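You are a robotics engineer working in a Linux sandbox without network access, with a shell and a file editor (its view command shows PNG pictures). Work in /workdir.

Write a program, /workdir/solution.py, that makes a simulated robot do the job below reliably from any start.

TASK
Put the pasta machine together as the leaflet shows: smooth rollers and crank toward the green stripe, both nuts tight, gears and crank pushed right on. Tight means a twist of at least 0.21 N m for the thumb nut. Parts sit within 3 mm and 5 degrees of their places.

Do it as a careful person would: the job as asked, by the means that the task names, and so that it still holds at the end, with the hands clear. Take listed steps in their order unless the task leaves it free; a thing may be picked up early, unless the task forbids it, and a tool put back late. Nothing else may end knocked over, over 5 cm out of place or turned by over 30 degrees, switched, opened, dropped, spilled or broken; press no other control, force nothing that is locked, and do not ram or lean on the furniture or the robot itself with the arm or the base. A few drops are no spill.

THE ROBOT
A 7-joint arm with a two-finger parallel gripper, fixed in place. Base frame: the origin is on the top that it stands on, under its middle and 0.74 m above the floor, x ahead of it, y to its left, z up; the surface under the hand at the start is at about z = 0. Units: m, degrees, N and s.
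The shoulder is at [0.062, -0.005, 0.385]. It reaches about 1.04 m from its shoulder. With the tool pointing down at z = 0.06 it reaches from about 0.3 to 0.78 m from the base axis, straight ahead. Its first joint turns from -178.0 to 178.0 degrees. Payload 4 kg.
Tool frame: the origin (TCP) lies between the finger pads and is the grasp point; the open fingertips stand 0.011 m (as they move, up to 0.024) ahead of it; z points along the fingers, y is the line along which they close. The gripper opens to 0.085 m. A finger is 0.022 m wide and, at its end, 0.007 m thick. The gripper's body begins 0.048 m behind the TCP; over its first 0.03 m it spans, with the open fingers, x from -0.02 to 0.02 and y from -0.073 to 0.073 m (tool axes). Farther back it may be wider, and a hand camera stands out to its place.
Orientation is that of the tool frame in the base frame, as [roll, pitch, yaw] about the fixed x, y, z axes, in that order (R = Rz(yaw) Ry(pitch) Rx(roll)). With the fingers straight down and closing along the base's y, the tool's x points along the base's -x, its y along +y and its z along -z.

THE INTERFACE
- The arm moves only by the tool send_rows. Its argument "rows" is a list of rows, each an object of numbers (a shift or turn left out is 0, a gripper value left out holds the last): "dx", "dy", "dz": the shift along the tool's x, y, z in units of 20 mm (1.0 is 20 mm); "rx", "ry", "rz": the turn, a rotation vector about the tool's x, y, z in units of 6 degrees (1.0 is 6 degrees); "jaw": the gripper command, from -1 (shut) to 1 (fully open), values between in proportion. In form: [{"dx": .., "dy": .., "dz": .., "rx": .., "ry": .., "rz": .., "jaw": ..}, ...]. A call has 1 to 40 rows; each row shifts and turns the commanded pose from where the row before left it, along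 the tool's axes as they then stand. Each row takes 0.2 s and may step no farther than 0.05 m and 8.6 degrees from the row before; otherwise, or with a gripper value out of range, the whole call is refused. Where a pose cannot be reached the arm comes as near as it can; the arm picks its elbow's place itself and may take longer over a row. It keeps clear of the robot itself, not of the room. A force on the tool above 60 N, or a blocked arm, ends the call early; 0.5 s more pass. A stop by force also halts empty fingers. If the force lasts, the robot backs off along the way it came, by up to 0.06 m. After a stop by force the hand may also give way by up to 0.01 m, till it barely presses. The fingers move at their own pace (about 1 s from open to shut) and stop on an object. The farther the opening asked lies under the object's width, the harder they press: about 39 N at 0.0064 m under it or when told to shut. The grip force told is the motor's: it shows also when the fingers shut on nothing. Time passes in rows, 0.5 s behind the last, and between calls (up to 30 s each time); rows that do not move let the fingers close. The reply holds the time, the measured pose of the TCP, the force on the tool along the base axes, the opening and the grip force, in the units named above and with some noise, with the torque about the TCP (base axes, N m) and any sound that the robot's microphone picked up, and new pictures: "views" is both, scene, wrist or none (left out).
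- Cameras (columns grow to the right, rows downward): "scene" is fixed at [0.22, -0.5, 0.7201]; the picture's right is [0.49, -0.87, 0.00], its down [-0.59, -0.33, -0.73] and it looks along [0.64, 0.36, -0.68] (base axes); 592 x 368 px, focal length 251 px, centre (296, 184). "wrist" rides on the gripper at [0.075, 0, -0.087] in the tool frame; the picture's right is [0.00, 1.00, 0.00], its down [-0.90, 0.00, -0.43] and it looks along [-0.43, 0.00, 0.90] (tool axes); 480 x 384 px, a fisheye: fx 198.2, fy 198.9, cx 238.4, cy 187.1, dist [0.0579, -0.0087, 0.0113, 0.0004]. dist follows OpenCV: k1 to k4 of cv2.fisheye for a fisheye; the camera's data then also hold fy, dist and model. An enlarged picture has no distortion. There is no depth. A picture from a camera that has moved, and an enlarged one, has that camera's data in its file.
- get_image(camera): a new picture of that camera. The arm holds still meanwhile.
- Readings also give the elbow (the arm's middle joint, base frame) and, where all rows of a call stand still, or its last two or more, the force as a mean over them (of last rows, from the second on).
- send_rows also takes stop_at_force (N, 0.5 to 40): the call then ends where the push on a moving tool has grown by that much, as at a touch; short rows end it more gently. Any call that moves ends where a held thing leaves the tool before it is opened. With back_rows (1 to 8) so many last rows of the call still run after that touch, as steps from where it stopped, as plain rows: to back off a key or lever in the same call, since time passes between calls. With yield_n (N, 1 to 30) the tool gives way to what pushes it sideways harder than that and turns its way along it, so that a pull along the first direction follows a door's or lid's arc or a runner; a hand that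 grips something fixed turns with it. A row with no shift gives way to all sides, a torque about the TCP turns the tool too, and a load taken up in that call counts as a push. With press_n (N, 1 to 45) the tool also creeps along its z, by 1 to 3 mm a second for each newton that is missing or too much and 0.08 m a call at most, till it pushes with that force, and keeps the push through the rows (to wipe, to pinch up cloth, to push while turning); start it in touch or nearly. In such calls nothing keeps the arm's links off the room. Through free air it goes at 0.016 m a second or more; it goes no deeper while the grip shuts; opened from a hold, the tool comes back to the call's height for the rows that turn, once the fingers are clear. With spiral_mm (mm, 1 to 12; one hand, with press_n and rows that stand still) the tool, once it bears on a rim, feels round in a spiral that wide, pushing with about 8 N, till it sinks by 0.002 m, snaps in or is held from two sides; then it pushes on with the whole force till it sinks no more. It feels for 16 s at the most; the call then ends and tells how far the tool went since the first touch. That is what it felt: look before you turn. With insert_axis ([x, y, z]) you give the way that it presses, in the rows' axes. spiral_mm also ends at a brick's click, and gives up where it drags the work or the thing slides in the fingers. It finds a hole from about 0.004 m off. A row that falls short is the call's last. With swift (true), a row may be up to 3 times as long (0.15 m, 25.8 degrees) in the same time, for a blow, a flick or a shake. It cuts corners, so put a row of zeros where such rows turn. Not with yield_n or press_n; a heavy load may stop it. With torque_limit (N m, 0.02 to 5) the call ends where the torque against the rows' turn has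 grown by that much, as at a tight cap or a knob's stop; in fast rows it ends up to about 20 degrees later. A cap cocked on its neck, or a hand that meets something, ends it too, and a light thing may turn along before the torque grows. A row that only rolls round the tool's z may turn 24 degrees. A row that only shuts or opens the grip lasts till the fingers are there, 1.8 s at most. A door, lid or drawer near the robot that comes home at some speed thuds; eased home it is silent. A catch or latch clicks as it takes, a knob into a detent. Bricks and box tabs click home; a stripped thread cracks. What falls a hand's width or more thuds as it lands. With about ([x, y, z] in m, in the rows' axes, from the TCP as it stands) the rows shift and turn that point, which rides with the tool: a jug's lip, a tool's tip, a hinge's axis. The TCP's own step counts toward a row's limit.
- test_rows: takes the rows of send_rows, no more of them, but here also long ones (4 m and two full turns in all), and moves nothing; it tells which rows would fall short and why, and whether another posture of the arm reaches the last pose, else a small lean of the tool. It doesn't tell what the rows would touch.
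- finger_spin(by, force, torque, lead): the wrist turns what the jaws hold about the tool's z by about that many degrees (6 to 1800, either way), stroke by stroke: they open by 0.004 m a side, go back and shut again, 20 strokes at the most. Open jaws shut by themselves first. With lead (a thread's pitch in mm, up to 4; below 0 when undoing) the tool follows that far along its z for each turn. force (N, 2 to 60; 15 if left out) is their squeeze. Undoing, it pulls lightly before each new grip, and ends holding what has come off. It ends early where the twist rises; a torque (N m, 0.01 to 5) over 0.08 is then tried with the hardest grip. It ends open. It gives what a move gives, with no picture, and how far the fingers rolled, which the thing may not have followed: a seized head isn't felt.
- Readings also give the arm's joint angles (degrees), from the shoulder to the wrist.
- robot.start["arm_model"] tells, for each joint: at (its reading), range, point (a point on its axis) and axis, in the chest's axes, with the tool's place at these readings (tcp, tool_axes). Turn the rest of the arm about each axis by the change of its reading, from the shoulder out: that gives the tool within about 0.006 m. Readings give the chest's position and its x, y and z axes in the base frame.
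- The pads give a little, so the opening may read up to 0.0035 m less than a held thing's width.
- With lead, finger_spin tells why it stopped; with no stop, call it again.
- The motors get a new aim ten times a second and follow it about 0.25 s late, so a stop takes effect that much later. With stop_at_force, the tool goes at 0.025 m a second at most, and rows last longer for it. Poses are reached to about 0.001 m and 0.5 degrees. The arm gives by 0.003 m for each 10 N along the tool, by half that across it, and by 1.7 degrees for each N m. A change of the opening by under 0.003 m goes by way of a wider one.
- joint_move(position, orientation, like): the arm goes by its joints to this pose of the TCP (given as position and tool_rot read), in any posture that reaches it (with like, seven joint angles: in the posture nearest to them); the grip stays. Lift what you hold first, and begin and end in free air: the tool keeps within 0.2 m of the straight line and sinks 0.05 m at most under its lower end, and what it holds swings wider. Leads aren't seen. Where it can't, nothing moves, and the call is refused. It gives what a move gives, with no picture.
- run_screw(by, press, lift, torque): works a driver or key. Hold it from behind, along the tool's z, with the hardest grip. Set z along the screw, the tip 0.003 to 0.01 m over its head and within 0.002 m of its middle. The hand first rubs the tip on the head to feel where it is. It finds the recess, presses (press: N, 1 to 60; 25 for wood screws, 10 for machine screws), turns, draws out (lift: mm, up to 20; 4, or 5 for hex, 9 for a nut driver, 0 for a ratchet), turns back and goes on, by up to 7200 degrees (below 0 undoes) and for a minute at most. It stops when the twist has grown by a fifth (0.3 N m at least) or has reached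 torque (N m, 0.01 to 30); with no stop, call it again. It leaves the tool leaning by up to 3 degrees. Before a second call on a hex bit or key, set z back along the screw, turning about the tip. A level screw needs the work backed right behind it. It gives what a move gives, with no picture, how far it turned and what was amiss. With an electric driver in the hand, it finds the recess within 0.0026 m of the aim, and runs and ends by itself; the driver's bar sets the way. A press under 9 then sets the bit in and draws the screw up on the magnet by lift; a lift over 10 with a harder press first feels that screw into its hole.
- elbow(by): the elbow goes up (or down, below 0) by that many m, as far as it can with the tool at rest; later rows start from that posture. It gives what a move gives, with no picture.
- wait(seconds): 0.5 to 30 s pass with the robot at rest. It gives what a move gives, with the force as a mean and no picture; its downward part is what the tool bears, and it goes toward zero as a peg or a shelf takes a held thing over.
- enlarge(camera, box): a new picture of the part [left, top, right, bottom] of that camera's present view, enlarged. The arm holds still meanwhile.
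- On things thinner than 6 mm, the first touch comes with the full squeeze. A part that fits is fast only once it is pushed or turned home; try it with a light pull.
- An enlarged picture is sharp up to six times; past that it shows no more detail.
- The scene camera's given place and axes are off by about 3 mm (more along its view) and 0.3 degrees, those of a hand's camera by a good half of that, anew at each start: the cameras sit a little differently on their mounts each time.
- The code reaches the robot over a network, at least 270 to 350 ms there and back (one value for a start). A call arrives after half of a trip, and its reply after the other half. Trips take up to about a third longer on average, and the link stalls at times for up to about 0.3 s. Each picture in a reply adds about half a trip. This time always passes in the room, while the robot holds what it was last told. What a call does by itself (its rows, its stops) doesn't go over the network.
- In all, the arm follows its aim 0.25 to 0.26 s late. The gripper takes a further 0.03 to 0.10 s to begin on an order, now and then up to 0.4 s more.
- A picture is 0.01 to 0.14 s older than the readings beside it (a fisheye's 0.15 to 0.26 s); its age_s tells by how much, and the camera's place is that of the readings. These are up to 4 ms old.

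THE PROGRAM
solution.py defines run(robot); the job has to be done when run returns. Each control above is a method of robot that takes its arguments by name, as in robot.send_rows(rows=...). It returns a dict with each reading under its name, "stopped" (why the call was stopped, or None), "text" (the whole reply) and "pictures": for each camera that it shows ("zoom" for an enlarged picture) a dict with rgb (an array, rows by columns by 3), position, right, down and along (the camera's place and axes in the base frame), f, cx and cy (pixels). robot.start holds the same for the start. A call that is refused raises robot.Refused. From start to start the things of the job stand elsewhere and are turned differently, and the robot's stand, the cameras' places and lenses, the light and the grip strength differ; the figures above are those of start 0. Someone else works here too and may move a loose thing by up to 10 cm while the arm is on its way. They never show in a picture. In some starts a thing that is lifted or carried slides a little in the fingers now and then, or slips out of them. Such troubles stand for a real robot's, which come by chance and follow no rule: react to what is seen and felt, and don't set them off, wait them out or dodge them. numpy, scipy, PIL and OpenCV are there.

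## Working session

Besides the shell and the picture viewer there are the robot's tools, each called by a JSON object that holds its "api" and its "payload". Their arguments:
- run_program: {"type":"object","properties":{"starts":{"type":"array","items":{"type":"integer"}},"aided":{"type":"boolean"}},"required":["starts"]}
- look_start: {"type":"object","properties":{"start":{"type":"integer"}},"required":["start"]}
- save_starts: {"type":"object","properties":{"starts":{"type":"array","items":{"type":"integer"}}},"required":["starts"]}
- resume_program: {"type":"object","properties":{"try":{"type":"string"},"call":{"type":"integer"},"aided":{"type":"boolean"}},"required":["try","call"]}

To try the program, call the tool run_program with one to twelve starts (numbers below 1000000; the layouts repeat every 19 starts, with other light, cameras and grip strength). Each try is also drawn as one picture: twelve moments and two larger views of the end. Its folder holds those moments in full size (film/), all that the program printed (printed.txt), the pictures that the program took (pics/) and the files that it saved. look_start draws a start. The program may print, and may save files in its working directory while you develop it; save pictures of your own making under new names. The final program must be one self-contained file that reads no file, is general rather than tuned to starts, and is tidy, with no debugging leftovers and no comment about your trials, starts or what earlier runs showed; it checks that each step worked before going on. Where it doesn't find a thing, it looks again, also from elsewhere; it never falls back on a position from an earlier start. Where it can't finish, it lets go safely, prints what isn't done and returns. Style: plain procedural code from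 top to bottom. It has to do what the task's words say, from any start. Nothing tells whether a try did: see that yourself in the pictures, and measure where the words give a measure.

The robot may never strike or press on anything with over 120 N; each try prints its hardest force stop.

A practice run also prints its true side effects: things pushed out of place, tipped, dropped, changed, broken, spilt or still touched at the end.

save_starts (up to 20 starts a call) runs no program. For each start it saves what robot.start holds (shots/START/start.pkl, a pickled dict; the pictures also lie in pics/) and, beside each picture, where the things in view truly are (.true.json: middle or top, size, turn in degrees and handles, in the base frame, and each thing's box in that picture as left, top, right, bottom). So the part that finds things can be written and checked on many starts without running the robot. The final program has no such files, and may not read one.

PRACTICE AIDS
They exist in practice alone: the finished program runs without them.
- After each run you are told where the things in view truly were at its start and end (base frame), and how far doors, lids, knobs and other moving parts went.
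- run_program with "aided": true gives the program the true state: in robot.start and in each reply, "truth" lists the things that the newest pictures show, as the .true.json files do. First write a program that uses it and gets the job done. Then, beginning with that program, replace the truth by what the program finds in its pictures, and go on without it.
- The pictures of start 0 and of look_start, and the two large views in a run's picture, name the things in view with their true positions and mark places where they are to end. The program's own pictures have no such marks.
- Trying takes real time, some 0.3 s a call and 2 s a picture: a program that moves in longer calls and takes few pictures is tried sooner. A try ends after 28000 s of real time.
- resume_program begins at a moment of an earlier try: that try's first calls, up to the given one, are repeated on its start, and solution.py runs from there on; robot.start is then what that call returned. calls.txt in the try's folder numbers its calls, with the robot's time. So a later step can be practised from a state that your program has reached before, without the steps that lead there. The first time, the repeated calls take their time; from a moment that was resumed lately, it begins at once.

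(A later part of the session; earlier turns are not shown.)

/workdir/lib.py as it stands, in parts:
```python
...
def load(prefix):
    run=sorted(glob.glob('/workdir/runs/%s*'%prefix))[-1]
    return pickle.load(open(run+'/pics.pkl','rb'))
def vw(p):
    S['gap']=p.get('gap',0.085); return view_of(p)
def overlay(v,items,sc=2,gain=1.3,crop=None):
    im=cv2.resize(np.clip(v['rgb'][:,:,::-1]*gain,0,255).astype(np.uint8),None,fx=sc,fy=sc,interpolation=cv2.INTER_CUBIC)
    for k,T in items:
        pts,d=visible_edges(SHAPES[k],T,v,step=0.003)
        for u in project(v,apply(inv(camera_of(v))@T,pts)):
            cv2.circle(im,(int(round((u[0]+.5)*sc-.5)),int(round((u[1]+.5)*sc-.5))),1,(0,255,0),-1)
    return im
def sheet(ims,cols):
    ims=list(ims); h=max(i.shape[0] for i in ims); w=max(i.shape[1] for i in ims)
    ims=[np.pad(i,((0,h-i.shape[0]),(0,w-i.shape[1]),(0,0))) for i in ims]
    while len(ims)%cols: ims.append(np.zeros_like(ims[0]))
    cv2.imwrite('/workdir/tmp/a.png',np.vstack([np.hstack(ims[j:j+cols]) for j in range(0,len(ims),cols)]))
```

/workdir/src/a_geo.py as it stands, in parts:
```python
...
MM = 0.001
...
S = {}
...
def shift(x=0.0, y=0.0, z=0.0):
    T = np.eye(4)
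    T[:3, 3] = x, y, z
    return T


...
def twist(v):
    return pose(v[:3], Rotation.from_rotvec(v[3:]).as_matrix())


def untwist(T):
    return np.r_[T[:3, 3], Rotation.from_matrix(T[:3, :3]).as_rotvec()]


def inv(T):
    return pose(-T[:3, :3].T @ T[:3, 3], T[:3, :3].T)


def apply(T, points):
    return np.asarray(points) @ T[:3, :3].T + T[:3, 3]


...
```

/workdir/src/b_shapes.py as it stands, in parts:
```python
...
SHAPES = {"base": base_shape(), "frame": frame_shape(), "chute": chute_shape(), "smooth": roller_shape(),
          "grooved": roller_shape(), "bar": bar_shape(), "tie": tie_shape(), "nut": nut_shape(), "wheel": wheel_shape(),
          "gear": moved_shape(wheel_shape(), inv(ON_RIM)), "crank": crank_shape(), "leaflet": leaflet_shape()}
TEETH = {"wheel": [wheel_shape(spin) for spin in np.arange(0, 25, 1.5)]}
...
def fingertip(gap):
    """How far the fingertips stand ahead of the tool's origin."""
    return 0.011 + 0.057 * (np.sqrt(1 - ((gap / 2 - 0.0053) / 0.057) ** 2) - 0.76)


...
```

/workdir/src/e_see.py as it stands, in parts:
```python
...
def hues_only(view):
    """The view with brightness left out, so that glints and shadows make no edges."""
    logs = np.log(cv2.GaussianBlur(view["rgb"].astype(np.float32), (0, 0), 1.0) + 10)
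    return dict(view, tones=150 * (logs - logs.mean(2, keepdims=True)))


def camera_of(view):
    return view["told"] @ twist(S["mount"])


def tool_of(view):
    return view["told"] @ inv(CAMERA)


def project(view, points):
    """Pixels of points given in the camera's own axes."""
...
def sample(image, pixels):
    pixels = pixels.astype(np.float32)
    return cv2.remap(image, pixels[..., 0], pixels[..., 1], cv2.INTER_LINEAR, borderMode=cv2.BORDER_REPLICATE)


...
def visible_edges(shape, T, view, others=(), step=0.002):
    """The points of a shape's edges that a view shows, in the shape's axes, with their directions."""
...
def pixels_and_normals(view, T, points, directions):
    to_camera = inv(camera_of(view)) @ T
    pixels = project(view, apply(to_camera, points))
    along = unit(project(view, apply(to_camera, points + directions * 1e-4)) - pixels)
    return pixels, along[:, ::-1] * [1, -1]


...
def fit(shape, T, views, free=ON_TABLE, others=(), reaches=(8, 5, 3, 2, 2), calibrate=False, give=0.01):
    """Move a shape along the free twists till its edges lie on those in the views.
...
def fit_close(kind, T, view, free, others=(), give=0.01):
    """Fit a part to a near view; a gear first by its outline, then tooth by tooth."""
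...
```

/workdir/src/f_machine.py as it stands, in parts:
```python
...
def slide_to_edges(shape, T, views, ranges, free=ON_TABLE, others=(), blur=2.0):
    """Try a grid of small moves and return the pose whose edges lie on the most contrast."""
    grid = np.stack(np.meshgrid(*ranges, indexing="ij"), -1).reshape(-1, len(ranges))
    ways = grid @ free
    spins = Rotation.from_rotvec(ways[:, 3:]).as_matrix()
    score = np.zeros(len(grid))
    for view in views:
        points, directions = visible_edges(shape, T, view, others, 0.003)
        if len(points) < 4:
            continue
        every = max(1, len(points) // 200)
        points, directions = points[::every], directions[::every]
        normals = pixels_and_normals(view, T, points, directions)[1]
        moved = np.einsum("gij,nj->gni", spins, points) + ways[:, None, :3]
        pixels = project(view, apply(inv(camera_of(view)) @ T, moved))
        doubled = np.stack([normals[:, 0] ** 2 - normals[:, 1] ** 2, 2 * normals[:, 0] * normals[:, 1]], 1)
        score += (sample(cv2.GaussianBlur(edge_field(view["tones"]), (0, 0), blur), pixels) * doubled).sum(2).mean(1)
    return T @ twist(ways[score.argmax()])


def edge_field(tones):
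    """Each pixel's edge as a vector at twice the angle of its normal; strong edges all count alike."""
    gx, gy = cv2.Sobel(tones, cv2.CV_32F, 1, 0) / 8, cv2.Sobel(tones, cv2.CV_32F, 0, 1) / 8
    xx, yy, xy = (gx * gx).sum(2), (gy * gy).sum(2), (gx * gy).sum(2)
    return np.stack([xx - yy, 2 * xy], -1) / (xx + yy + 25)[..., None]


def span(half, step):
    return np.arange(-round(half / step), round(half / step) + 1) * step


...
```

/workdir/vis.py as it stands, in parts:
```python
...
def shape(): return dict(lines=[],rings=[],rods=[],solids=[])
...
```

View /workdir/tmp/a.png

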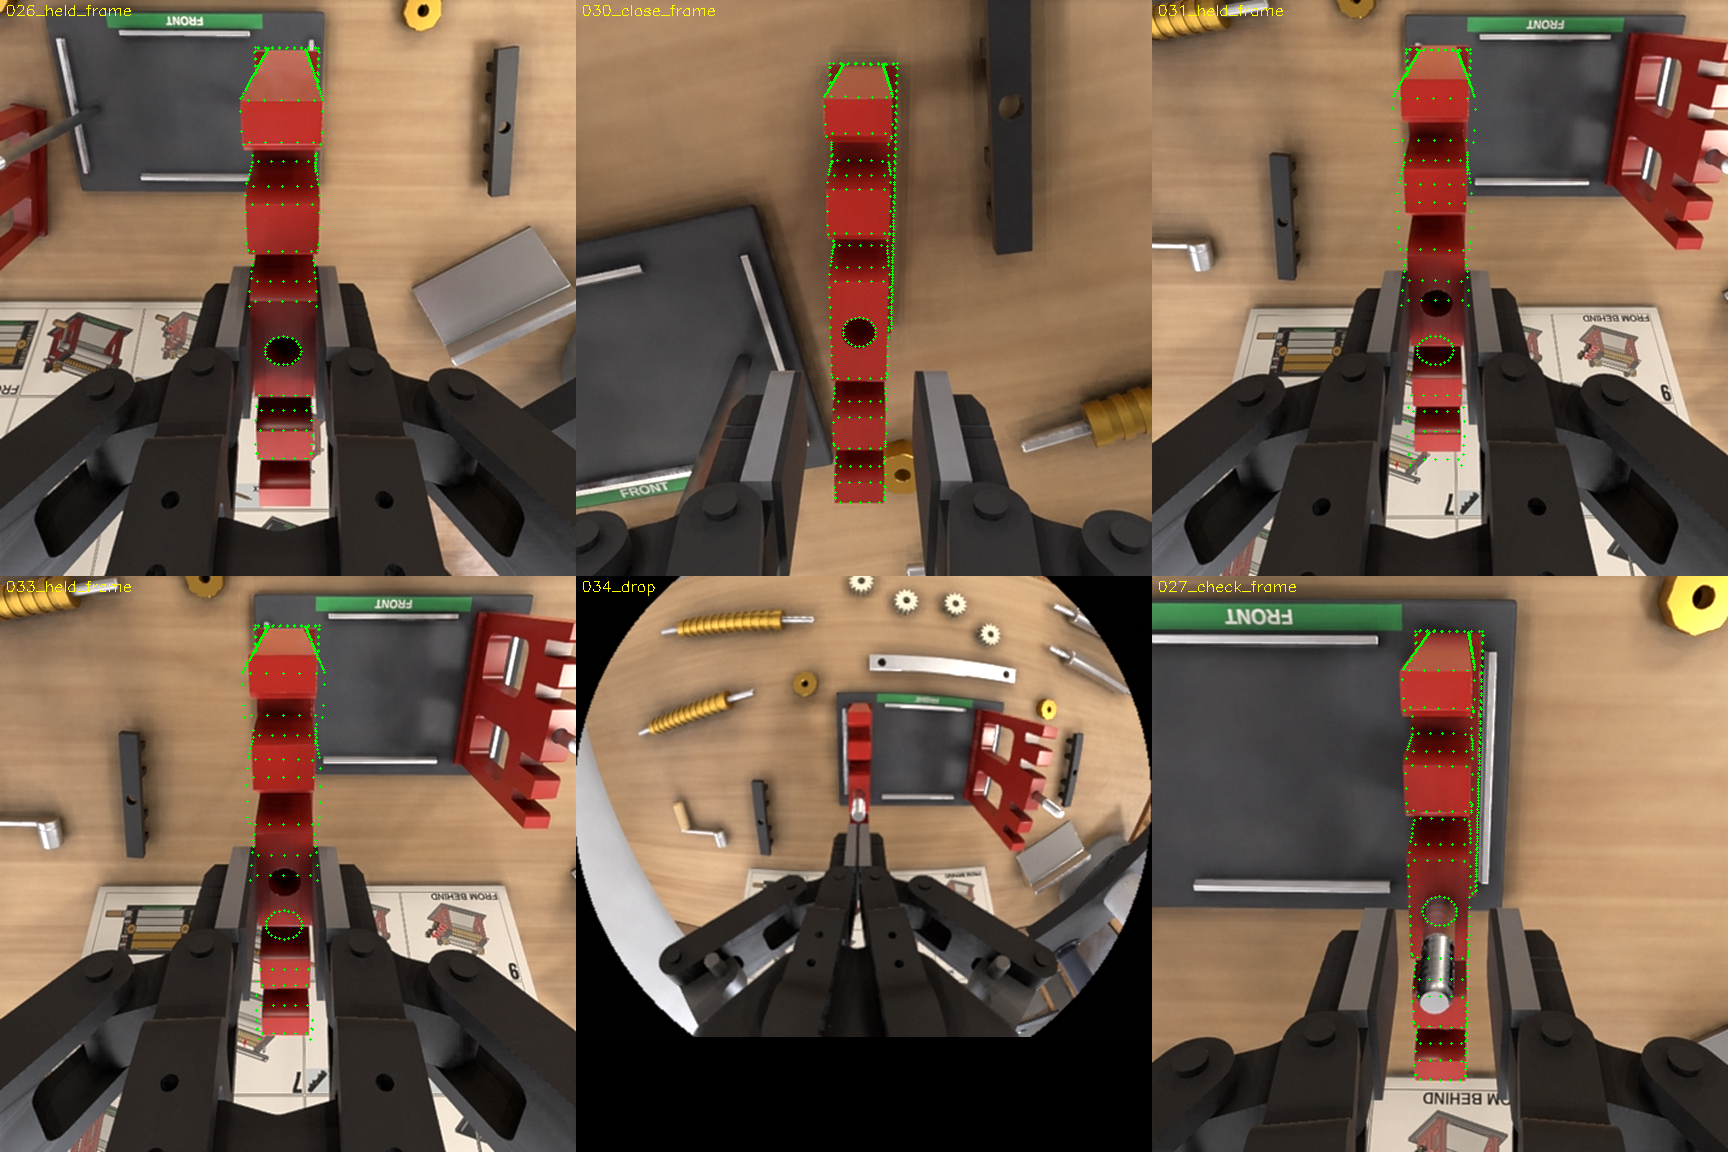

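```bash
cd /workdir; for r in 20 26 33; do echo "=== $r"; grep -B9 -A1 'DROPPED' runs/019_start$r/log.txt | cut -c1-190; done; echo === 21; sed -n '/MARK chute/,/TROUBLE/p' runs/019_start21/log.txt | cut -c1-170 | head -32; for r in 19 20 21 26 29 33; do echo $r $(grep '  held' runs/019_start$r/log.txt | awk '{print $2":"$NF}'); done
```

```text
=== 20
    #77 t171 (148.8 48.9 148.9 | 0.0 0.0 -95.5) F [-0.1  0.2 -3.9] M [-0.01  0.01 -0.02] g16.0/41 q 23 47 -5 86 5 47 99
    #78 t180 (101.0 6.2 324.5 | -0.3 -0.2 131.5) F [-0.8  0.2 -3.7] M [-0.02  0.01 -0.04] g16.0/41 q 35 32 25 81 -14 70 -12
    #79 t184 (79.5 -1.3 303.4 | -0.2 -0.1 89.9) F [ 0.  -0.4 -3.9] M [-0.03 -0.01  0.02] g16.0/41 q 40 32 36 88 -20 67 -46
  held frame (-0.9 0.0 0.2 | 0.0 -0.1 -0.0) 0.79
    #81 t186 (81.3 -0.6 301.7 | -0.2 -0.1 90.0) F [ 1.1 -0.3 -3.5] M [-0.01  0.01  0.01] g16.0/41 q 40 32 36 87 -20 67 -46
    #82 t187 (80.3 -0.4 302.7 | 0.3 -0.1 89.9) F [-0.5  0.4 -3.7] M [ 0.01 -0.03  0.  ] g16.0/41 q 40 33 36 87 -20 67 -46
    #83 t188 (80.3 -0.9 296.8 | 0.3 -0.2 89.9) F [ 0.6 -0.1 -3.1] M [-0.01 -0.03 -0.03] g16.0/41 q 40 33 36 87 -20 66 -46
    #84 t190 (80.3 -0.7 290.5 | 0.4 -0.1 89.9) F [-0.1  0.6 -3. ] M [-0.04  0.06 -0.03] g16.0/41 q 40 34 36 88 -20 66 -45
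    #85 t193 (80.5 -0.7 231.4 | 0.3 -0.2 90.0) F [0.3 0.1 0.6] M [ 0.01 -0.02 -0.02] g0.0/33 q 38 38 33 93 -23 57 -43 heard: thud stopped in row 14: the held thing left the tool
DROPPED frame
    #88 t196 (79.7 -0.5 290.8 | 0.2 -0.1 89.9) F [ 0.3  0.3 -0.7] M [-0.04 -0.    0.01] g0.0/32 q 40 33 35 88 -20 65 -46
=== 26
plan chute (-325.4 108.6 0.0 | 0.0 0.0 122.7) ('(18.8 0.0 73.9 | 0.0 20.0 180.0)', '(0.0 0.0 10.0 | 0.0 0.0 180.0)')
    #99 t212 (-272.1 160.9 292.9 | 0.3 -0.1 44.9) F [-1.  -0.4  0.7] M [-0.02 -0.01  0.  ] g19.8/0 q -36 63 -3 21 3 95 35
    #100 t217 (-325.0 105.6 130.7 | 0.1 19.9 -57.6) F [ 0.4 -0.   0.3] M [ 0.02 -0.01  0.03] g19.8/0 q -22 79 17 20 2 78 -78
  close chute (-0.4 -0.1 0.0 | 0.0 0.0 -0.1) 0.85
    #102 t221 (-336.4 125.3 75.2 | 0.1 19.9 -57.5) F [-0.2  0.1  0.7] M [ 0.02  0.02 -0.02] g19.8/0 q -24 84 17 16 2 75 -78
    #103 t222 (-336.3 125.2 75.4 | 0.1 19.9 -57.0) F [ 0.7 -0.  -0.1] M [-0.03 -0.03 -0.01] g11.7/36 q -24 84 17 17 2 74 -77
    #104 t224 (-335.5 123.8 100.7 | -0.0 19.9 -57.1) F [ 0.8  0.5 -1. ] M [0.04 0.04 0.01] g11.7/36 q -24 82 17 18 2 76 -77
    #105 t227 (-308.6 131.9 270.0 | -0.4 19.9 -57.1) F [ 0.6 -1.3  0.9] M [ 0.06 -0.01  0.  ] g0.0/29 q -22 65 18 25 3 84 -73 stopped in row 8: the held thing left the tool
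    #106 t228 (-308.3 132.7 268.1 | -0.2 19.9 -57.1) F [-0.4  0.6 -0.1] M [0.03 0.03 0.01] g0.0/29 q -22 65 18 25 3 84 -73
DROPPED chute
    #109 t231 (-294.6 136.2 330.3 | -0.2 19.9 -57.0) F [-0.1  1.1 -0.2] M [ 0.03  0.06 -0.03] g0.0/29 q -23 62 18 22 3 91 -71
=== 33
plan nut (145.3 -143.6 0.0 | 0.0 0.0 0.0) ('(-0.0 0.0 27.0 | 0.0 -0.0 0.0)', '(80.0 0.0 153.0 | 0.0 0.0 0.0)')
    #326 t810 (194.9 -89.0 293.3 | -0.2 0.0 44.9) F [-0.   0.3  0.5] M [-0.02  0.02  0.01] g35.5/0 q 12 22 -3 101 1 57 -16
    #327 t813 (146.4 -147.1 86.5 | 0.2 0.3 0.1) F [0.1 0.6 0.1] M [ 0.01  0.04 -0.02] g35.5/0 q 18 50 8 97 -10 34 -50
  close nut (0.2 -0.3 0.0 | 0.0 0.0 0.0) 0.79
    #329 t816 (146.3 -143.9 25.5 | 0.1 -0.2 0.1) F [ 0.3 -0.3  0.2] M [ 0.01 -0.01 -0.01] g35.5/0 q 16 57 6 97 -12 27 -48
    #330 t818 (145.2 -143.7 25.5 | -0.0 -0.1 0.1) F [ 0.7 -0.6  0.3] M [-0.01 -0.    0.  ] g28.2/28 q 16 57 6 97 -12 27 -48
    #331 t819 (146.1 -143.3 51.8 | -0.0 -0.1 0.2) F [-0.3 -0.   0.2] M [-0.02  0.01  0.  ] g26.4/2 q 17 54 7 97 -11 30 -48
    #332 t821 (144.6 -144.8 57.3 | -0.4 0.1 0.1) F [-0.6 -2.7  2.4] M [ 0.18 -0.08 -0.02] g0.0/23 q 17 53 7 98 -11 30 -48 stopped in row 2: the held thing left the tool
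    #333 t822 (146.4 -141.6 53.7 | 0.1 -0.2 0.1) F [-0.4 -0.4 -0.1] M [-0.06 -0.03  0.02] g0.0/23 q 17 53 7 98 -11 30 -48
DROPPED nut
    #336 t824 (146.6 -143.3 112.5 | 0.0 -0.1 0.1) F [ 0.6  1.3 -1.2] M [-0.01 -0.04 -0.01] g0.0/23 q 18 46 8 97 -10 37 -49
=== 21
== MARK chute call 91 real 284
    #92 t206 (-303.0 12.5 293.4 | 0.0 -0.2 44.8) F [ 0.8 -0.6  0.6] M [-0.01  0.    0.01] g21.5/0 q 15 6 42 126 -5 51 -60
   still smooth 0.82
   still chute 0.65
plan chute (-361.4 -0.1 0.0 | 0.0 0.0 162.1) ('(-14.6 0.0 73.2 | 0.0 -10.0 0.0)', '(0.0 0.0 10.0 | 0.0 0.0 0.0)')
    #94 t208 (-302.9 12.4 293.3 | 0.0 -0.2 44.8) F [-0.4  0.   0. ] M [0.   0.   0.03] g19.6/0 q 15 6 42 126 -5 51 -60
    #95 t209 (-302.9 12.4 293.3 | 0.0 -0.2 44.8) F [0.1 1.  0.4] M [ 0.04 -0.04 -0.02] g19.6/0 q 15 6 42 126 -5 51 -60 short: row 1
    #96 t216 (-336.0 -9.3 131.3 | 0.2 -10.1 162.0) F [ 0.1  0.4 -0.5] M [ 0.04 -0.03  0.02] g19.6/0 q -15 33 10 130 6 23 45
  close chute (0.5 0.9 0.0 | 0.0 0.0 0.3) 0.71
    #98 t220 (-348.7 -4.8 73.6 | -0.2 -10.0 162.4) F [ 0.1 -0.2  0.5] M [0.01 0.01 0.  ] g19.6/0 q -18 43 10 132 7 11 46
    #99 t222 (-348.6 -5.1 73.8 | -0.2 -10.0 162.3) F [0.1 0.1 0.5] M [-0.03  0.03  0.  ] g11.7/40 q -18 43 10 132 7 11 46
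    #100 t223 (-348.4 -5.8 98.2 | -0.2 -9.9 162.3) F [-0.8 -0.3 -1.2] M [0.01 0.01 0.  ] g11.7/40 q -18 39 10 132 7 16 46
    #101 t231 (-13.7 -0.7 252.8 | 0.0 -10.0 0.1) F [-0.1 -0.1 -1.3] M [0.   0.04 0.  ] g11.7/40 q 25 29 27 103 -28 47 -118
  held chute (0.4 -0.0 0.3 | -0.0 0.1 -0.0) 0.43
    #103 t232 (-14.2 0.5 253.7 | 0.0 -10.0 0.2) F [-0.4 -0.4 -1.5] M [-0.02  0.01 -0.01] g11.7/40 q 25 29 28 103 -28 47 -118
    #104 t240 (-14.9 1.0 96.4 | -0.1 -10.3 0.2) F [0.3 0.8 0.2] M [-0.04 -0.08  0.02] g11.7/40 q 15 45 13 110 -43 23 -102 stopped in row 33: FORCE
  in 12.9 True
    #105 t254 (-14.2 0.1 91.9 | 0.2 -10.5 0.9) F [-1.7  0.3  0.2] M [ 0.01 -0.04 -0.14] g11.7/40 q 14 46 13 110 -44 23 -100 the tool went since the first touch: [0.0013, 
    #106 t255 (-14.1 0.1 91.9 | 0.3 -10.5 0.9) F [-1.1  1.4  0. ] M [-0.06 -0.03 -0.1 ] g11.7/39 q 14 46 13 110 -44 23 -100 stopped in row 4: FORCE
  in 8.4 True
    #107 t273 (-16.1 2.5 91.7 | -0.9 -10.8 0.0) F [-4.2 -7.3  7.5] M [-0.11 -0.08 -0.25] g11.7/40 q 15 45 13 111 -46 21 -99 the tool went since the first touch: [-0.0028,
    #108 t275 (-15.7 1.9 91.5 | -0.7 -10.8 -0.1) F [-1.3  0.1  1.5] M [ 0.08 -0.08 -0.02] g11.7/40 q 15 45 13 111 -46 21 -99 stopped in row 4: FORCE
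  in 8.1 True
    #109 t282 (-16.2 0.4 252.7 | -0.8 -10.8 0.0) F [ 0.2  0.4 -1.2] M [0.01 0.03 0.  ] g11.7/39 q 27 28 30 105 -30 46 -116
    #110 t284 (-16.3 0.0 252.6 | -0.8 -10.8 -0.1) F [ 0.4 -0.2 -0.7] M [ 0.02  0.02 -0.01] g11.7/40 q 17 27 16 104 -20 43 -124 short: row 1
    #111 t285 (-13.8 0.4 253.7 | 0.1 -10.0 -0.2) F [ 0.8 -0.1 -1.4] M [-0.01  0.01 -0.02] g11.7/40 q 18 28 16 103 -20 45 -125
  held chute (0.8 0.0 0.5 | -0.0 0.2 -0.0) 0.35
    #113 t293 (-15.5 0.5 92.9 | 0.1 -10.0 -0.3) F [ 1.2  0.2 -0.2] M [-0.04 -0.04  0.02] g11.7/40 q 10 45 6 109 -31 20 -112
    #114 t295 (-15.4 0.9 91.4 | -0.2 -10.5 -0.1) F [-0.2  0.5  0.8] M [ 0.06 -0.09  0.02] g11.7/40 q 9 45 5 110 -32 19 -112 stopped in row 4: FORCE
  in 7.9 True
    #115 t312 (-15.9 1.2 90.9 | -0.6 -10.3 -2.0) F [-3.8 -3.3  7.8] M [0.03 0.08 0.41] g11.7/40 q 11 45 7 110 -34 19 -112 the tool went since the first touch: [-0.0014, 0
    #116 t314 (-15.6 1.1 91.0 | -0.5 -10.3 -1.6) F [ 0.5 -0.4  1.1] M [-0.11 -0.02  0.  ] g11.7/40 q 11 45 7 110 -34 19 -112 stopped in row 4: FORCE
19 frame:0.93 frame:0.85 bar:0.93 chute:0.54 smooth:0.71 smooth:0.88 grooved:0.59 bar:0.96 bar:0.29 gear:0.81 nut:0.79
20 frame:0.54 frame:0.79
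21 frame:0.78 frame:0.84 chute:0.43 chute:0.35 chute:0.30
26 frame:0.60 frame:0.75 chute:0.82 smooth:0.74 smooth:0.75 grooved:0.57 bar:0.90 grooved:0.63 bar:0.64 bar:0.80 tie:0.86 tie:0.93 nut:0.61 nut:0.75 nut:0.73 gear:0.77 wheel:0.83 gear:0.81 wheel:0.85 gear:0.77 wheel:0.91 gear:0.81 wheel:0.79 crank:0.51
29 frame:0.87 frame:0.45 frame:0.50 frame:0.44
33 frame:0.79 frame:0.87 chute:0.71 tie:0.73 smooth:0.59 smooth:0.38 smooth:0.66 grooved:0.60 grooved:0.67 bar:0.77 bar:0.83 tie:0.80 nut:0.65 nut:0.76 gear:0.85 wheel:0.82 gear:0.58 wheel:0.82 gear:0.76 wheel:0.80 gear:0.82 wheel:0.86 crank:0.56
```

```bash
cd /workdir; cat lib.py theld.py st.py dry.py dall.sh; nproc; free -g | head -2
```

```text
import glob,pickle,sys,time
for f in sorted(glob.glob('/workdir/src/[a-z]_*.py'))+['/workdir/src/dbg.py']:
    exec(compile(open(f).read(),f,'exec'))
def log(*a): print(*a)
def load(prefix):
    run=sorted(glob.glob('/workdir/runs/%s*'%prefix))[-1]
    return pickle.load(open(run+'/pics.pkl','rb'))
def vw(p):
    S['gap']=p.get('gap',0.085); return view_of(p)
def overlay(v,items,sc=2,gain=1.3,crop=None):
    im=cv2.resize(np.clip(v['rgb'][:,:,::-1]*gain,0,255).astype(np.uint8),None,fx=sc,fy=sc,interpolation=cv2.INTER_CUBIC)
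    for k,T in items:
        pts,d=visible_edges(SHAPES[k],T,v,step=0.003)
        for u in project(v,apply(inv(camera_of(v))@T,pts)):
            cv2.circle(im,(int(round((u[0]+.5)*sc-.5)),int(round((u[1]+.5)*sc-.5))),1,(0,255,0),-1)
    return im
def sheet(ims,cols):
    ims=list(ims); h=max(i.shape[0] for i in ims); w=max(i.shape[1] for i in ims)
    ims=[np.pad(i,((0,h-i.shape[0]),(0,w-i.shape[1]),(0,0))) for i in ims]
    while len(ims)%cols: ims.append(np.zeros_like(ims[0]))
    cv2.imwrite('/workdir/tmp/a.png',np.vstack([np.hstack(ims[j:j+cols]) for j in range(0,len(ims),cols)]))
exec(open('lib.py').read())
for run in sys.argv[1:]:
    P=load(run); S['mount']=P['info']['mount']
    for n,p in P.items():
        if '_held' in n:
            v=vw(p); print(run,n[:3],end='')
            S.update(held={'kind':p['held']},tool=p['tool'],grip=p['grip']); photograph=lambda *a:v; check_grip()
# exec this: state(run, mark) loads S from a run's marks, with the fake robot
exec(open('dl.py').read())
from collections import Counter
def state(run,name):
    run=sorted(glob.glob('runs/%s*'%run))[-1]
    S.clear(); S.update(pickle.loads(pickle.load(open(run+'/marks.pkl','rb'))[name][1])); S['robot']=Fake(); S['robot'].T=S['tool']; S['robot'].gap=S['gap']; S.setdefault('table',S['machine'])
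def why(kind,place,way,world):
    T=place@way['pose']
    way_in=[T,T@shift(z=-0.015),T@shift(z=-0.035),T@shift(z=-BACK),shift(z=0.025)@T]
    for U in way_in:
        if joints_for(U) is None:
            q=joints_for(U,90)
            return 'ik' if q is None else 'j'+''.join(str(k+1) for k in range(7) if not JOINT_LOW[k]<q[k]<JOINT_HIGH[k])
    for U in way_in:
        mb=moving_boxes(U,way['width']+OPEN,False)
        if clearance(mb,world)<0.001:
            for j in range(len(world[0])):
                for i in range(len(mb[0])):
                    if clearance(tuple(a[i:i+1] for a in mb),tuple(a[j:j+1] for a in world))<0.001: return 'h%d-w%d@%s'%(i,j,np.round(apply(inv(S['machine']),world[0][j])*1000).astype(int))
    return 'ok' if room_to_pick(kind,place,way,world)>=0.001 else 'own'
# dry run of the planner: no physics, no pictures.  python3 dry.py MAINS layouts [seed]
exec(open('tdet.py').read().split("if __name__")[0])
for f in sys.argv[1].split(','): exec(compile(open(f).read(),f,'exec'))
LAY=pickle.load(open('tmp/layouts.pkl','rb'))
KNOWN=[(470.5,-95.5,135),(540.7,-95.5,135),(540.7,95.5,45),(470.5,95.5,45),(540.5,166.5,45),(450,115,180),(450,315,180),(505.5,-60.3,135)]
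OUT=[]
VERB='-v' in sys.argv
def log(*a):
    s=' '.join(str(x) for x in a)
    if VERB: print(s)
    elif s.startswith(('stage','TROUBLE','stand None')): OUT.append(s)
def trace(r): pass
def snap(*a,**k): pass
class Fake:
    class Refused(Exception): pass
    def __init__(s): s.T=flat(0.36,0.25,0,0.33)@DOWN; s.gap=0.085; s.t=0; s.calls=0
    def reply(s,stopped=None):
        q=joints_for(s.T,40); s.calls+=1; s.t+=0.9
        if q is None: OUT.append('unreachable'); q=np.zeros(7)
        return {'position':s.T[:3,3].copy(),'tool_rot':Rotation.from_matrix(s.T[:3,:3]).as_euler('xyz',degrees=True),'finger_gap':s.gap,'contact_force':[0,0,0],'wrist_torque':[0,0,0],'joint angles':q,'stopped':stopped,'text':''}
    def send_rows(s,rows,**o):
        for r in rows:
            d=np.array([r.get(k,0) for k in('dx','dy','dz')])*0.02
            s.T=s.T@twist(np.r_[d,np.radians(6)*np.array([r.get(k,0) for k in('rx','ry','rz')])])
            s.t+=max(0.2,np.linalg.norm(d)/0.025 if 'stop_at_force' in o else 0)
            if 'jaw' in r:
                s.gap=(r['jaw']+1)*0.0425; s.t+=0.6
                if r['jaw']==-1: s.gap=s.last-OPEN
                s.last=s.gap
        return s.reply()
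    def elbow(s,by): return s.reply()
    def finger_spin(s,**k): s.gap=0.042; return s.reply('the twist at the wrist rose to the torque asked for')
def photograph(*a,**k): S['robot'].t+=1; return {}
def refine(part,*a,**k): S['aim']=part; return 0.9
def fit_close(kind,T,*a): S["aim"]={"kind":kind}; return T,0.9
def after(k): pass
def check_grip(): S['robot'].t+=1
def look_again(part):
    return look_at_table(middle_of(part)*[1,1,0],0.19,0.38)
def survey(*a): OUT.append('SURVEY')
def layout(i,seed=0):
    M,P=LAY[i]; M=min((flat(x*MM,y*MM,a) for x,y,a in KNOWN),key=lambda K:apart(K,M)[0]+apart(K,M)[1]/100)
    S.clear(); S.update(held=None,mount=np.zeros(6),machine=M,table=M,robot=Fake())
    S['parts']=[{'kind':'base','pose':M,'fitted':True},{'kind':'leaflet','pose':M@shift(y=0.2),'fitted':False}]+[{'kind':k,'pose':T,'fitted':False} for k,T in P]
    rng=np.random.default_rng(seed*100+i)
    def free(kind,T,skip=None,gap=0.02):
        m=apply(inv(M),corners_of(SHAPES[kind],T))
        return m[:,1].min()>-0.25 and clearance(footprint(kind,T),joined([placed(np.eye(4),STAND)]+[footprint(p['kind'],p['pose']) for p in S['parts'] if p is not skip]))>gap
    for k in range(300):
        if clearance(footprint('leaflet',S['parts'][1]['pose']),joined([footprint(p['kind'],p['pose']) for p in S['parts'][2:]]))>0.005: break
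        S['parts'][1]['pose']=M@shift(rng.uniform(-0.08,0.08),rng.uniform(0.17,0.25))
    while True:
        T=M@shift(rng.uniform(-0.25,0.25),rng.uniform(-0.22,0.1))
        if free('nut',T): break
    S['parts'].append({'kind':'nut','pose':T,'fitted':False})
    if seed:
        for p in [S['parts'][j] for j in rng.permutation(np.arange(2,len(S['parts'])))[:5]]:
            for k in range(50):
                a=rng.uniform(0,6.28); r=rng.uniform(0.03,0.1); T=shift(r*np.cos(a),r*np.sin(a))@p['pose']@turn(Z,rng.uniform(-15,15))
                if free(p['kind'],T,p,0.015): p['pose']=T; break
    note(S['robot'].reply())
if __name__=='__main__':
  for i in eval(sys.argv[2]):
    layout(i,int(sys.argv[3]) if len(sys.argv)>3 and sys.argv[3].isdigit() else 0); OUT.clear(); t=time.time(); res=[]
    for name,step in STEPS[1:-1]:
        n=len(OUT); t1=time.time()
        try: step()
        except Trouble as e: OUT.append('TROUBLE %s'%e); S['held']=None
        if len(OUT)>n: res.append(name+': '+'; '.join(dict.fromkeys(o if VERB else (o[:6]+o.split()[1]+(' None' if o.endswith('None') else '') if o.startswith('stage') else o) for o in OUT[n:])))
        if time.time()-t1>8: res.append('%s slow %.0f'%(name,time.time()-t1))
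    print(i,'cpu %.0f sim %.0f calls %d'%(time.time()-t,S['robot'].t,S['robot'].calls),' | '.join(res),flush=True)
#!/bin/bash
# dall.sh [seed] [layouts]
L=${2:-list(range(19))}
python3 dry.py m1.py "($L)[0::2]" ${1:-0} > tmp/d0.txt 2>&1 &
python3 dry.py m1.py "($L)[1::2]" ${1:-0} > tmp/d1.txt 2>&1
wait; cat tmp/d0.txt tmp/d1.txt | sed 's/stage //g; s/TROUBLE/!!/g; s/it could not be taken/ntk/g; s/ calls [0-9]*//' | sort -n
2
               total        used        free      shared  buff/cache   available
Mem:               3           0           3           0           0           3
```

```bash
cd /workdir; cat > t13.py <<'EOF'
exec(open('lib.py').read())
from scipy.ndimage import maximum_filter
def peaks(shape, T, views, ranges, free, others=(), blur=2.0, count=4):
    grid = np.stack(np.meshgrid(*ranges, indexing="ij"), -1)
    ways = grid.reshape(-1, len(ranges)) @ free
    spins = Rotation.from_rotvec(ways[:, 3:]).as_matrix()
    score = np.zeros(len(ways))
    for view in views:
        points, directions = visible_edges(shape, T, view, others, 0.003)
        if len(points) < 4: continue
        every = max(1, len(points) // 200)
        points, directions = points[::every], directions[::every]
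        normals = pixels_and_normals(view, T, points, directions)[1]
        moved = np.einsum("gij,nj->gni", spins, points) + ways[:, None, :3]
        pixels = project(view, apply(inv(camera_of(view)) @ T, moved))
        doubled = np.stack([normals[:, 0] ** 2 - normals[:, 1] ** 2, 2 * normals[:, 0] * normals[:, 1]], 1)
        score += (sample(cv2.GaussianBlur(edge_field(view["tones"]), (0, 0), blur), pixels) * doubled).sum(2).mean(1)
    top = np.nonzero(maximum_filter(score.reshape(grid.shape[:-1]), 3).ravel() == score)[0]
    return [T @ twist(ways[i]) for i in top[np.argsort(-score[top])][:count]]
for run in sys.argv[1:]:
    P=load(run); S['mount']=P['info']['mount']
    for n,p in P.items():
        if '_held' in n:
            t0=time.time()
            view=vw(p); kind=p['held']; T=p['tool']@p['grip']
            pads = inv(T) @ tool_of(view) @ shift(z=fingertip(S["gap"]) - 0.006)
            x, y, z = pads[:3, :3].T
            free = np.array([np.r_[x, 0, 0, 0], np.r_[z, 0, 0, 0], np.r_[np.cross(pads[:3, 3], y), y]])
            def sl(U):
                d=untwist(inv(pads) @ inv(T) @ U @ pads); return "(%5.1f %5.1f %5.1f)"%(d[0]*1e3,d[2]*1e3,np.degrees(d[4]))
            seen, share = fit_close(kind, T, view, free, give=0.0003)
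            seen2, share2 = fit_close(kind, T, view, free, give=0.003)
            c=peaks(SHAPES[kind],T,[hues_only(view) if kind in TEETH else view],(span(0.012,0.001),np.arange(-0.002,0.026,0.001),span(0.2,0.02)),free,blur=2.5)
            r=sorted([fit_close(kind,U,view,free,give=0.002) for U in c],key=lambda r:-r[1])
            print(run[4:],n[:3],'%-7s'%kind,'%.2f'%share,sl(seen),'| %.2f'%share2,sl(seen2),'|',*['%.2f %s'%(s,sl(U)) for U,s in r[:2]],'***'*(r[0][1]>share+0.08),'%.1fs'%(time.time()-t0))
EOF
python3 t13.py 019_start19 019_start20 019_start21 019_start26 019_start29 019_start33
```

```text
Traceback (most recent call last):
  File "/workdir/t13.py", line 35, in <module>
    print(run[4:],n[:3],'%-7s'%kind,'%.2f'%share,sl(seen),'| %.2f'%share2,sl(seen2),'|',*['%.2f %s'%(s,sl(U)) for U,s in r[:2]],'***'*(r[0][1]>share+0.08),'%.1fs'%(time.time()-t0))
                                                                                                                                ~~~~~^^~~~~~~~~~~~~~~~~~~~
TypeError: can't multiply sequence by non-int of type 'numpy.bool'
```

```bash
cd /workdir; sed -i "s/'\*\*\*'\*(r\[0\]\[1\]>share+0.08)/'***'*int(r[0][1]>share+0.08)/" t13.py; python3 t13.py 019_start19 019_start20 019_start21 019_start26 019_start29 019_start33
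```

```text
start19 026 frame   0.93 (  0.9  -0.1   0.2) | 0.93 (  1.0  -0.2   0.2) | 0.93 (  1.0  -0.2   0.2) 0.52 (  1.1  13.5  -0.2)  0.9s
start19 031 frame   0.85 (  0.7  -0.1   0.5) | 0.86 (  0.9  -0.4   0.4) | 0.86 (  0.9  -0.5   0.4) 0.49 (  1.3  13.5  -0.2)  0.7s
start19 037 bar     0.93 ( -0.1  -0.1  -0.1) | 0.92 ( -0.1  -0.1  -0.9) | 0.93 ( -0.1  -0.1  -0.8) 0.47 (-10.7   1.5   4.5)  0.3s
start19 041 chute   0.54 ( -0.0  -0.1  -0.5) | 0.70 ( -0.2   2.2  -1.1) | 0.61 (  1.3   1.7  -2.6) 0.60 (  1.3   1.9  -2.6)  0.5s
start19 046 smooth  0.71 (  0.1   0.2  -0.2) | 0.74 (  0.7  -0.5  -2.2) | 0.64 (  0.6   3.7  -1.2) 0.60 ( -0.5  20.3  -5.0)  0.4s
start19 051 smooth  0.88 ( -0.4   0.1  -0.3) | 0.87 ( -0.5   2.0  -0.0) | 0.85 ( -0.4   5.9  -1.8) 0.78 ( -0.7   7.6   2.2)  0.3s
start19 056 grooved 0.59 (  0.2   0.2  -0.2) | 0.78 (  0.2   2.9  -2.1) | 0.79 (  0.2   3.4  -1.9) 0.79 (  0.2   2.3  -2.4) *** 0.4s
start19 062 bar     0.96 ( -0.1   0.3  -0.1) | 0.98 ( -0.3   0.7  -1.1) | 0.98 ( -0.3   0.7  -1.2) 0.98 ( -0.3   0.7  -1.2)  0.3s
start19 066 bar     0.29 (  0.1  -0.1   0.1) | 0.47 (  1.0  -3.0   1.6) | 0.49 (  1.0  -2.8   1.5) 0.45 ( -6.2   8.7  -1.7) *** 0.3s
start19 070 gear    0.81 ( -0.2  -0.3  -0.1) | 0.80 (  0.1  -0.7  -0.4) | 0.58 ( -1.5   1.5   7.9) 0.58 ( -1.2   1.5   6.4)  1.6s
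start19 074 nut     0.79 ( -0.2  -0.1  -0.0) | 0.83 ( -0.2  -0.1  -0.4) | 0.87 ( -0.4   0.1  -0.6) 0.83 (  0.0  -0.4  -0.2)  0.2s
start20 026 frame   0.54 (  0.8   0.1   0.1) | 0.51 (  0.8   0.9   0.1) | 0.51 (  0.8   0.9   0.1) 0.44 (  1.6  14.7  -0.7)  1.0s
start20 031 frame   0.79 ( -0.9   0.2  -0.1) | 0.80 ( -0.9   0.1  -0.1) | 0.79 ( -1.0   0.4  -0.1) 0.53 ( -0.8  12.9  -0.6)  0.7s
start21 026 frame   0.78 (  0.1  -0.2   0.2) | 0.79 (  0.2  -0.6   0.1) | 0.79 (  0.2  -0.6   0.1) 0.50 (  0.3   9.5  -0.1)  0.8s
start21 031 frame   0.84 (  0.3   0.1  -0.1) | 0.86 (  0.3   0.0  -0.2) | 0.86 (  0.3   0.1  -0.2) 0.47 (  0.3  12.5  -0.6)  0.7s
start21 036 chute   0.43 (  0.4   0.3   0.1) | 0.56 (  0.5   2.4  -0.3) | 0.59 ( -0.2   5.3   0.4) 0.39 ( -2.7  15.3   2.9) *** 0.6s
start21 037 chute   0.35 (  0.8   0.5   0.2) | 0.51 (  0.5   2.6   0.4) | 0.52 (  0.5   2.6   0.3) 0.47 ( -0.3   8.8   0.8) *** 0.6s
start21 038 chute   0.30 (  0.4   0.3   0.2) | 0.56 (  0.5   3.5  -0.3) | 0.62 ( -0.2   7.1   0.4) 0.42 ( -1.2  13.7   1.2) *** 0.6s
start26 026 frame   0.60 (  0.6   0.2   0.0) | 0.62 (  0.7   0.2   0.1) | 0.61 (  0.7   0.2   0.1) 0.36 ( -0.5   4.5   8.1)  0.8s
start26 031 frame   0.75 (  0.2   0.1  -0.1) | 0.74 (  0.2   0.0  -0.1) | 0.74 (  0.2   0.0  -0.1) 0.55 (  0.3   9.8  -0.5)  0.7s
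start26 049 chute   0.82 (  0.7  -0.6  -0.3) | 0.70 (  0.1  -1.4   0.6) | 0.70 (  0.1  -1.4   0.6) 0.47 (-11.3   0.7  -0.1)  0.6s
start26 065 smooth  0.74 ( -0.3   0.2  -0.1) | 0.80 ( -0.3   1.3  -0.2) | 0.78 ( -0.3   2.1   0.2) 0.44 ( -0.9  26.9  -2.7)  0.4s
start26 070 smooth  0.75 ( -0.1   0.2  -0.3) | 0.79 ( -0.1   1.9  -0.3) | 0.79 ( -0.2   2.8  -0.0) 0.77 ( -0.6   5.3   0.9)  0.3s
start26 075 grooved 0.57 (  0.1   0.2  -0.1) | 0.68 ( -0.1   3.0  -2.6) | 0.78 ( -5.6  10.9  -5.9) 0.65 ( -0.3   6.6  -3.8) *** 0.4s
start26 080 bar     0.90 ( -0.3   0.3   0.1) | 0.96 ( -0.6   1.1  -0.2) | 0.97 ( -0.6   1.1  -0.2) 0.95 ( -0.7   1.2  -0.2)  0.3s
start26 083 grooved 0.63 (  0.7   0.1  -0.1) | 0.72 (  0.6   2.8  -0.3) | 0.74 (  0.6   2.8  -0.3) 0.69 (  0.1  14.5   0.1) *** 0.4s
start26 088 bar     0.64 (  0.5   0.0  -0.2) | 0.61 (  0.4   0.2  -0.7) | 0.68 ( -0.6   0.6  -7.7) 0.67 ( -0.6   0.5  -8.4)  0.3s
start26 093 bar     0.80 ( -0.3   0.3   0.0) | 0.82 ( -1.1   1.4  -0.5) | 0.82 ( -1.1   1.4  -0.6) 0.53 (  6.8   4.0  -3.1)  0.3s
start26 098 tie     0.86 ( -0.1   0.1   0.2) | 0.81 ( -0.3   0.8   1.5) | 0.82 ( -0.3   0.7   1.4) 0.76 ( -9.4   0.4   2.2)  0.5s
start26 101 tie     0.93 (  0.7   0.0   0.0) | 0.92 (  0.9   0.4  -0.3) | 0.92 (  0.9   0.4  -0.5) 0.78 ( -8.7   0.3  -0.2)  0.3s
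start26 106 nut     0.61 (  0.3   0.2  -0.0) | 0.65 (  0.3   0.1  -0.6) | 0.65 (  0.1   0.5  -1.0) 0.63 ( -0.7   1.6  -1.3)  0.2s
start26 111 nut     0.75 ( -0.0   0.1   0.0) | 0.77 ( -0.5   0.7   0.3) | 0.77 ( -0.4   0.7   0.3) 0.75 ( -0.9   1.4  -0.3)  0.2s
start26 114 nut     0.73 (  0.3   0.1  -0.1) | 0.72 (  0.5  -0.1  -0.9) | 0.72 (  0.6  -0.2  -0.8) 0.68 (  0.1   0.4  -1.2)  0.2s
start26 119 gear    0.77 ( -0.1   0.5   1.1) | 0.84 ( -0.3   1.0   3.1) | 0.84 ( -0.3   1.1   3.1) 0.84 ( -0.4   1.3   3.0)  1.6s
start26 122 wheel   0.83 ( -0.1  -0.4   0.1) | 0.85 (  0.1  -0.7   0.7) | 0.30 (  8.1  25.6 -21.7) 0.24 ( 10.7  17.2 -15.2)  1.6s
start26 127 gear    0.81 ( -0.2   0.5   1.5) | 0.84 ( -0.5   0.7   2.9) | 0.84 ( -0.5   0.8   2.9) 0.84 ( -0.5   0.8   2.8)  1.8s
start26 130 wheel   0.85 (  0.6   0.3   0.1) | 0.84 (  0.5   0.4   0.4) | 0.20 ( 13.0  14.7 -13.3) 0.18 (  7.2  24.5 -12.0)  1.6s
start26 135 gear    0.77 ( -0.2   0.4   1.1) | 0.80 (  0.1   0.2   3.6) | 0.81 (  0.0   0.4   3.6) 0.80 ( -0.1   0.5   3.6)  1.6s
start26 138 wheel   0.91 (  0.1   0.0  -0.1) | 0.91 (  0.9  -0.9  -0.1) | 0.23 (  9.9   3.3   9.4) 0.22 (  9.2   3.7  10.5)  1.6s
start26 143 gear    0.81 ( -0.3   0.4   1.3) | 0.83 ( -0.1   0.3   3.4) | 0.83 ( -0.3   0.6   3.3) 0.83 ( -0.2   0.4   3.3)  1.6s
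start26 146 wheel   0.79 (  1.0   0.8  -0.1) | 0.80 (  1.6   0.1  -0.5) | 0.22 (  3.4  24.3 -14.0) 0.20 (  5.7  22.1 -14.9)  1.6s
start26 151 crank   0.51 ( -0.2  -0.2  -0.4) | 0.65 ( -1.0   0.8  -1.2) | 0.66 ( -1.1   0.8  -1.3) 0.64 ( -1.0   0.7  -1.2) *** 0.3s
start29 026 frame   0.87 ( -0.4   0.1  -0.3) | 0.87 ( -0.4   0.2  -0.3) | 0.87 ( -0.4   0.2  -0.3) 0.52 ( -0.4  12.4  -0.7)  1.0s
start29 031 frame   0.45 (  0.5   0.4   0.4) | 0.49 (  0.4   1.0   0.5) | 0.88 (  0.8  19.0  -0.2) 0.56 (  0.7   7.8   0.1) *** 0.8s
start29 032 frame   0.50 (  0.2  -0.2   0.3) | 0.48 (  0.4  -0.9   0.2) | 0.76 (  0.6  17.6  -0.7) 0.53 ( -0.5   6.7   0.5) *** 0.7s
start29 033 frame   0.44 ( -0.3  -0.2  -0.3) | 0.45 ( -0.3  -0.3  -0.4) | 0.85 (  0.5  17.0  -1.7) 0.44 (  2.5  16.3   5.1) *** 0.7s
start33 026 frame   0.79 (  0.1   0.2   0.1) | 0.79 (  0.1   0.4   0.1) | 0.79 (  0.0   0.4   0.1) 0.45 (  0.4  12.8  -0.4)  0.7s
start33 031 frame   0.87 ( -0.3   0.3  -0.0) | 0.86 ( -0.3   0.4  -0.0) | 0.86 ( -0.3   0.4  -0.0) 0.50 ( -0.2  12.9  -0.4)  0.7s
start33 037 chute   0.71 (  0.1   0.1  -0.1) | 0.71 (  0.3   0.2  -0.4) | 0.71 (  0.3   0.1  -0.4) 0.63 ( -0.2   1.6  -0.1)  0.6s
start33 042 tie     0.73 ( -0.0   0.0   0.2) | 0.74 ( -0.2  -0.4   0.6) | 0.79 (  0.7   3.5  -2.3) 0.57 (  0.5   3.1   1.5)  0.4s
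start33 045 smooth  0.59 (  0.4  -0.0   0.1) | 0.69 (  1.4  -0.4   0.1) | 0.70 (  1.3   1.5   0.5) 0.61 (  3.1   4.2  -4.7) *** 0.3s
start33 050 smooth  0.38 (  0.3   0.3   0.1) | 0.56 (  1.6   0.8   0.5) | 0.35 (  1.5   6.9  -0.2) 0.27 ( -2.1  25.3 -13.5)  0.4s
start33 053 smooth  0.66 (  0.2   0.3   0.2) | 0.66 (  0.7   1.2  -0.6) | 0.65 (  0.7   1.2  -0.6) 0.58 (  6.3  -6.2   0.8)  0.4s
start33 058 grooved 0.60 ( -0.3   0.2  -0.0) | 0.78 ( -0.8   2.0  -1.8) | 0.79 ( -1.2   8.5  -2.8) 0.78 ( -0.8   3.8  -1.0) *** 0.4s
start33 063 grooved 0.67 (  0.3   0.2  -0.1) | 0.74 (  0.2   3.4  -0.1) | 0.77 ( -0.2   7.7  -2.0) 0.75 (  0.2   5.3   0.5) *** 0.4s
start33 068 bar     0.77 ( -0.0   0.2  -0.0) | 0.82 ( -0.2   1.3  -0.8) | 0.82 ( -0.2   1.4  -0.9) 0.73 ( -0.6   0.7  -6.2)  0.3s
start33 073 bar     0.83 ( -0.5   0.3   0.1) | 0.85 ( -0.8   1.2  -0.3) | 0.85 ( -0.8   1.2  -0.4) 0.70 ( -2.1   2.2  -0.2)  0.3s
start33 078 tie     0.80 ( -0.3   0.2   0.1) | 0.80 ( -0.3   0.3   0.1) | 0.82 ( -0.2   0.8  -0.3) 0.71 ( -4.9  -0.2   2.7)  0.4s
start33 083 nut     0.65 (  0.4   0.3  -0.0) | 0.67 (  0.3   0.5  -0.8) | 0.67 ( -0.4   1.5  -1.1) 0.66 (  0.2   0.6  -0.8)  0.2s
start33 100 nut     0.76 (  0.0   0.0  -0.1) | 0.80 ( -0.2   0.2  -0.5) | 0.77 ( -0.8   1.1  -1.0) 0.76 (  0.1  -0.2  -1.1)  0.2s
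start33 105 gear    0.85 ( -0.1   0.3   0.3) | 0.87 ( -0.8   3.5   6.0) | 0.88 ( -0.9   3.6   6.0) 0.88 ( -0.9   3.6   6.0)  1.7s
start33 108 wheel   0.82 ( -0.1  -0.5   0.1) | 0.81 ( -0.3  -0.3  -0.0) | 0.22 ( 10.0   7.6  -5.1) 0.22 (  9.7   8.3  -5.0)  2.0s
start33 113 gear    0.58 (  0.2   0.8   1.0) | 0.69 ( -0.1   1.6   4.2) | 0.69 ( -0.4   2.0   4.2) 0.69 ( -0.2   1.7   4.2) *** 1.6s
start33 116 wheel   0.82 (  0.1  -0.2  -0.1) | 0.82 (  0.3  -0.4  -0.3) | 0.27 (  3.5  21.8  -9.3) 0.24 (  2.6  23.5 -10.1)  1.5s
start33 121 gear    0.76 ( -0.0   0.4   0.5) | 0.78 ( -0.4   1.8   2.8) | 0.80 ( -0.6   2.1   2.9) 0.78 ( -0.4   1.9   2.9)  1.6s
start33 124 wheel   0.80 (  0.1  -0.4  -0.0) | 0.77 (  0.4  -0.8  -0.4) | 0.29 ( 10.5  13.0 -10.4) 0.29 ( 11.9  10.7 -11.1)  1.7s
start33 129 gear    0.82 (  0.0   0.4   0.4) | 0.79 ( -0.3   1.7   3.5) | 0.79 ( -0.4   1.9   3.6) 0.73 ( -0.3   2.7   5.4)  1.7s
start33 132 wheel   0.86 (  0.2   0.3  -0.2) | 0.86 (  0.1   0.5  -0.3) | 0.20 (  6.2  18.4 -11.4) 0.19 (  3.6  23.1  -9.5)  1.7s
start33 137 crank   0.56 (  0.3  -0.2  -0.2) | 0.64 (  1.3  -1.7  -0.4) | 0.64 (  1.3  -1.8  -0.4) 0.47 ( -5.7  10.3  -9.9) *** 0.3s
```

```bash
cd /workdir; cat > t14.py <<'EOF'
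exec(open('lib.py').read())
ims=[]
for run,n,z in (('019_start19','041',0),('019_start26','049',0),('019_start33','037',0),('019_start21','038',7.5),('019_start19','040',0),('019_start33','036',0)):
    P=load(run); S['mount']=P['info']['mount']
    k=[k for k in P if k.startswith(n)][0]; p=P[k]; v=vw(p)
    if 'held' in k: T=shift(z=-z*MM)@p['tool']@p['grip']
    else:
        T=[q for q in p['parts'] if q['kind']=='chute'][0]['pose']; T=fit(SHAPES['chute'],T,[v])[0]
    im=overlay(v,[('chute',T)],1.35,1.0); cv2.putText(im,run+k,(5,15),0,0.5,(0,255,255),1); ims.append(im)
sheet(ims,3)
EOF
python3 t14.py
```

```text
(no output)
```

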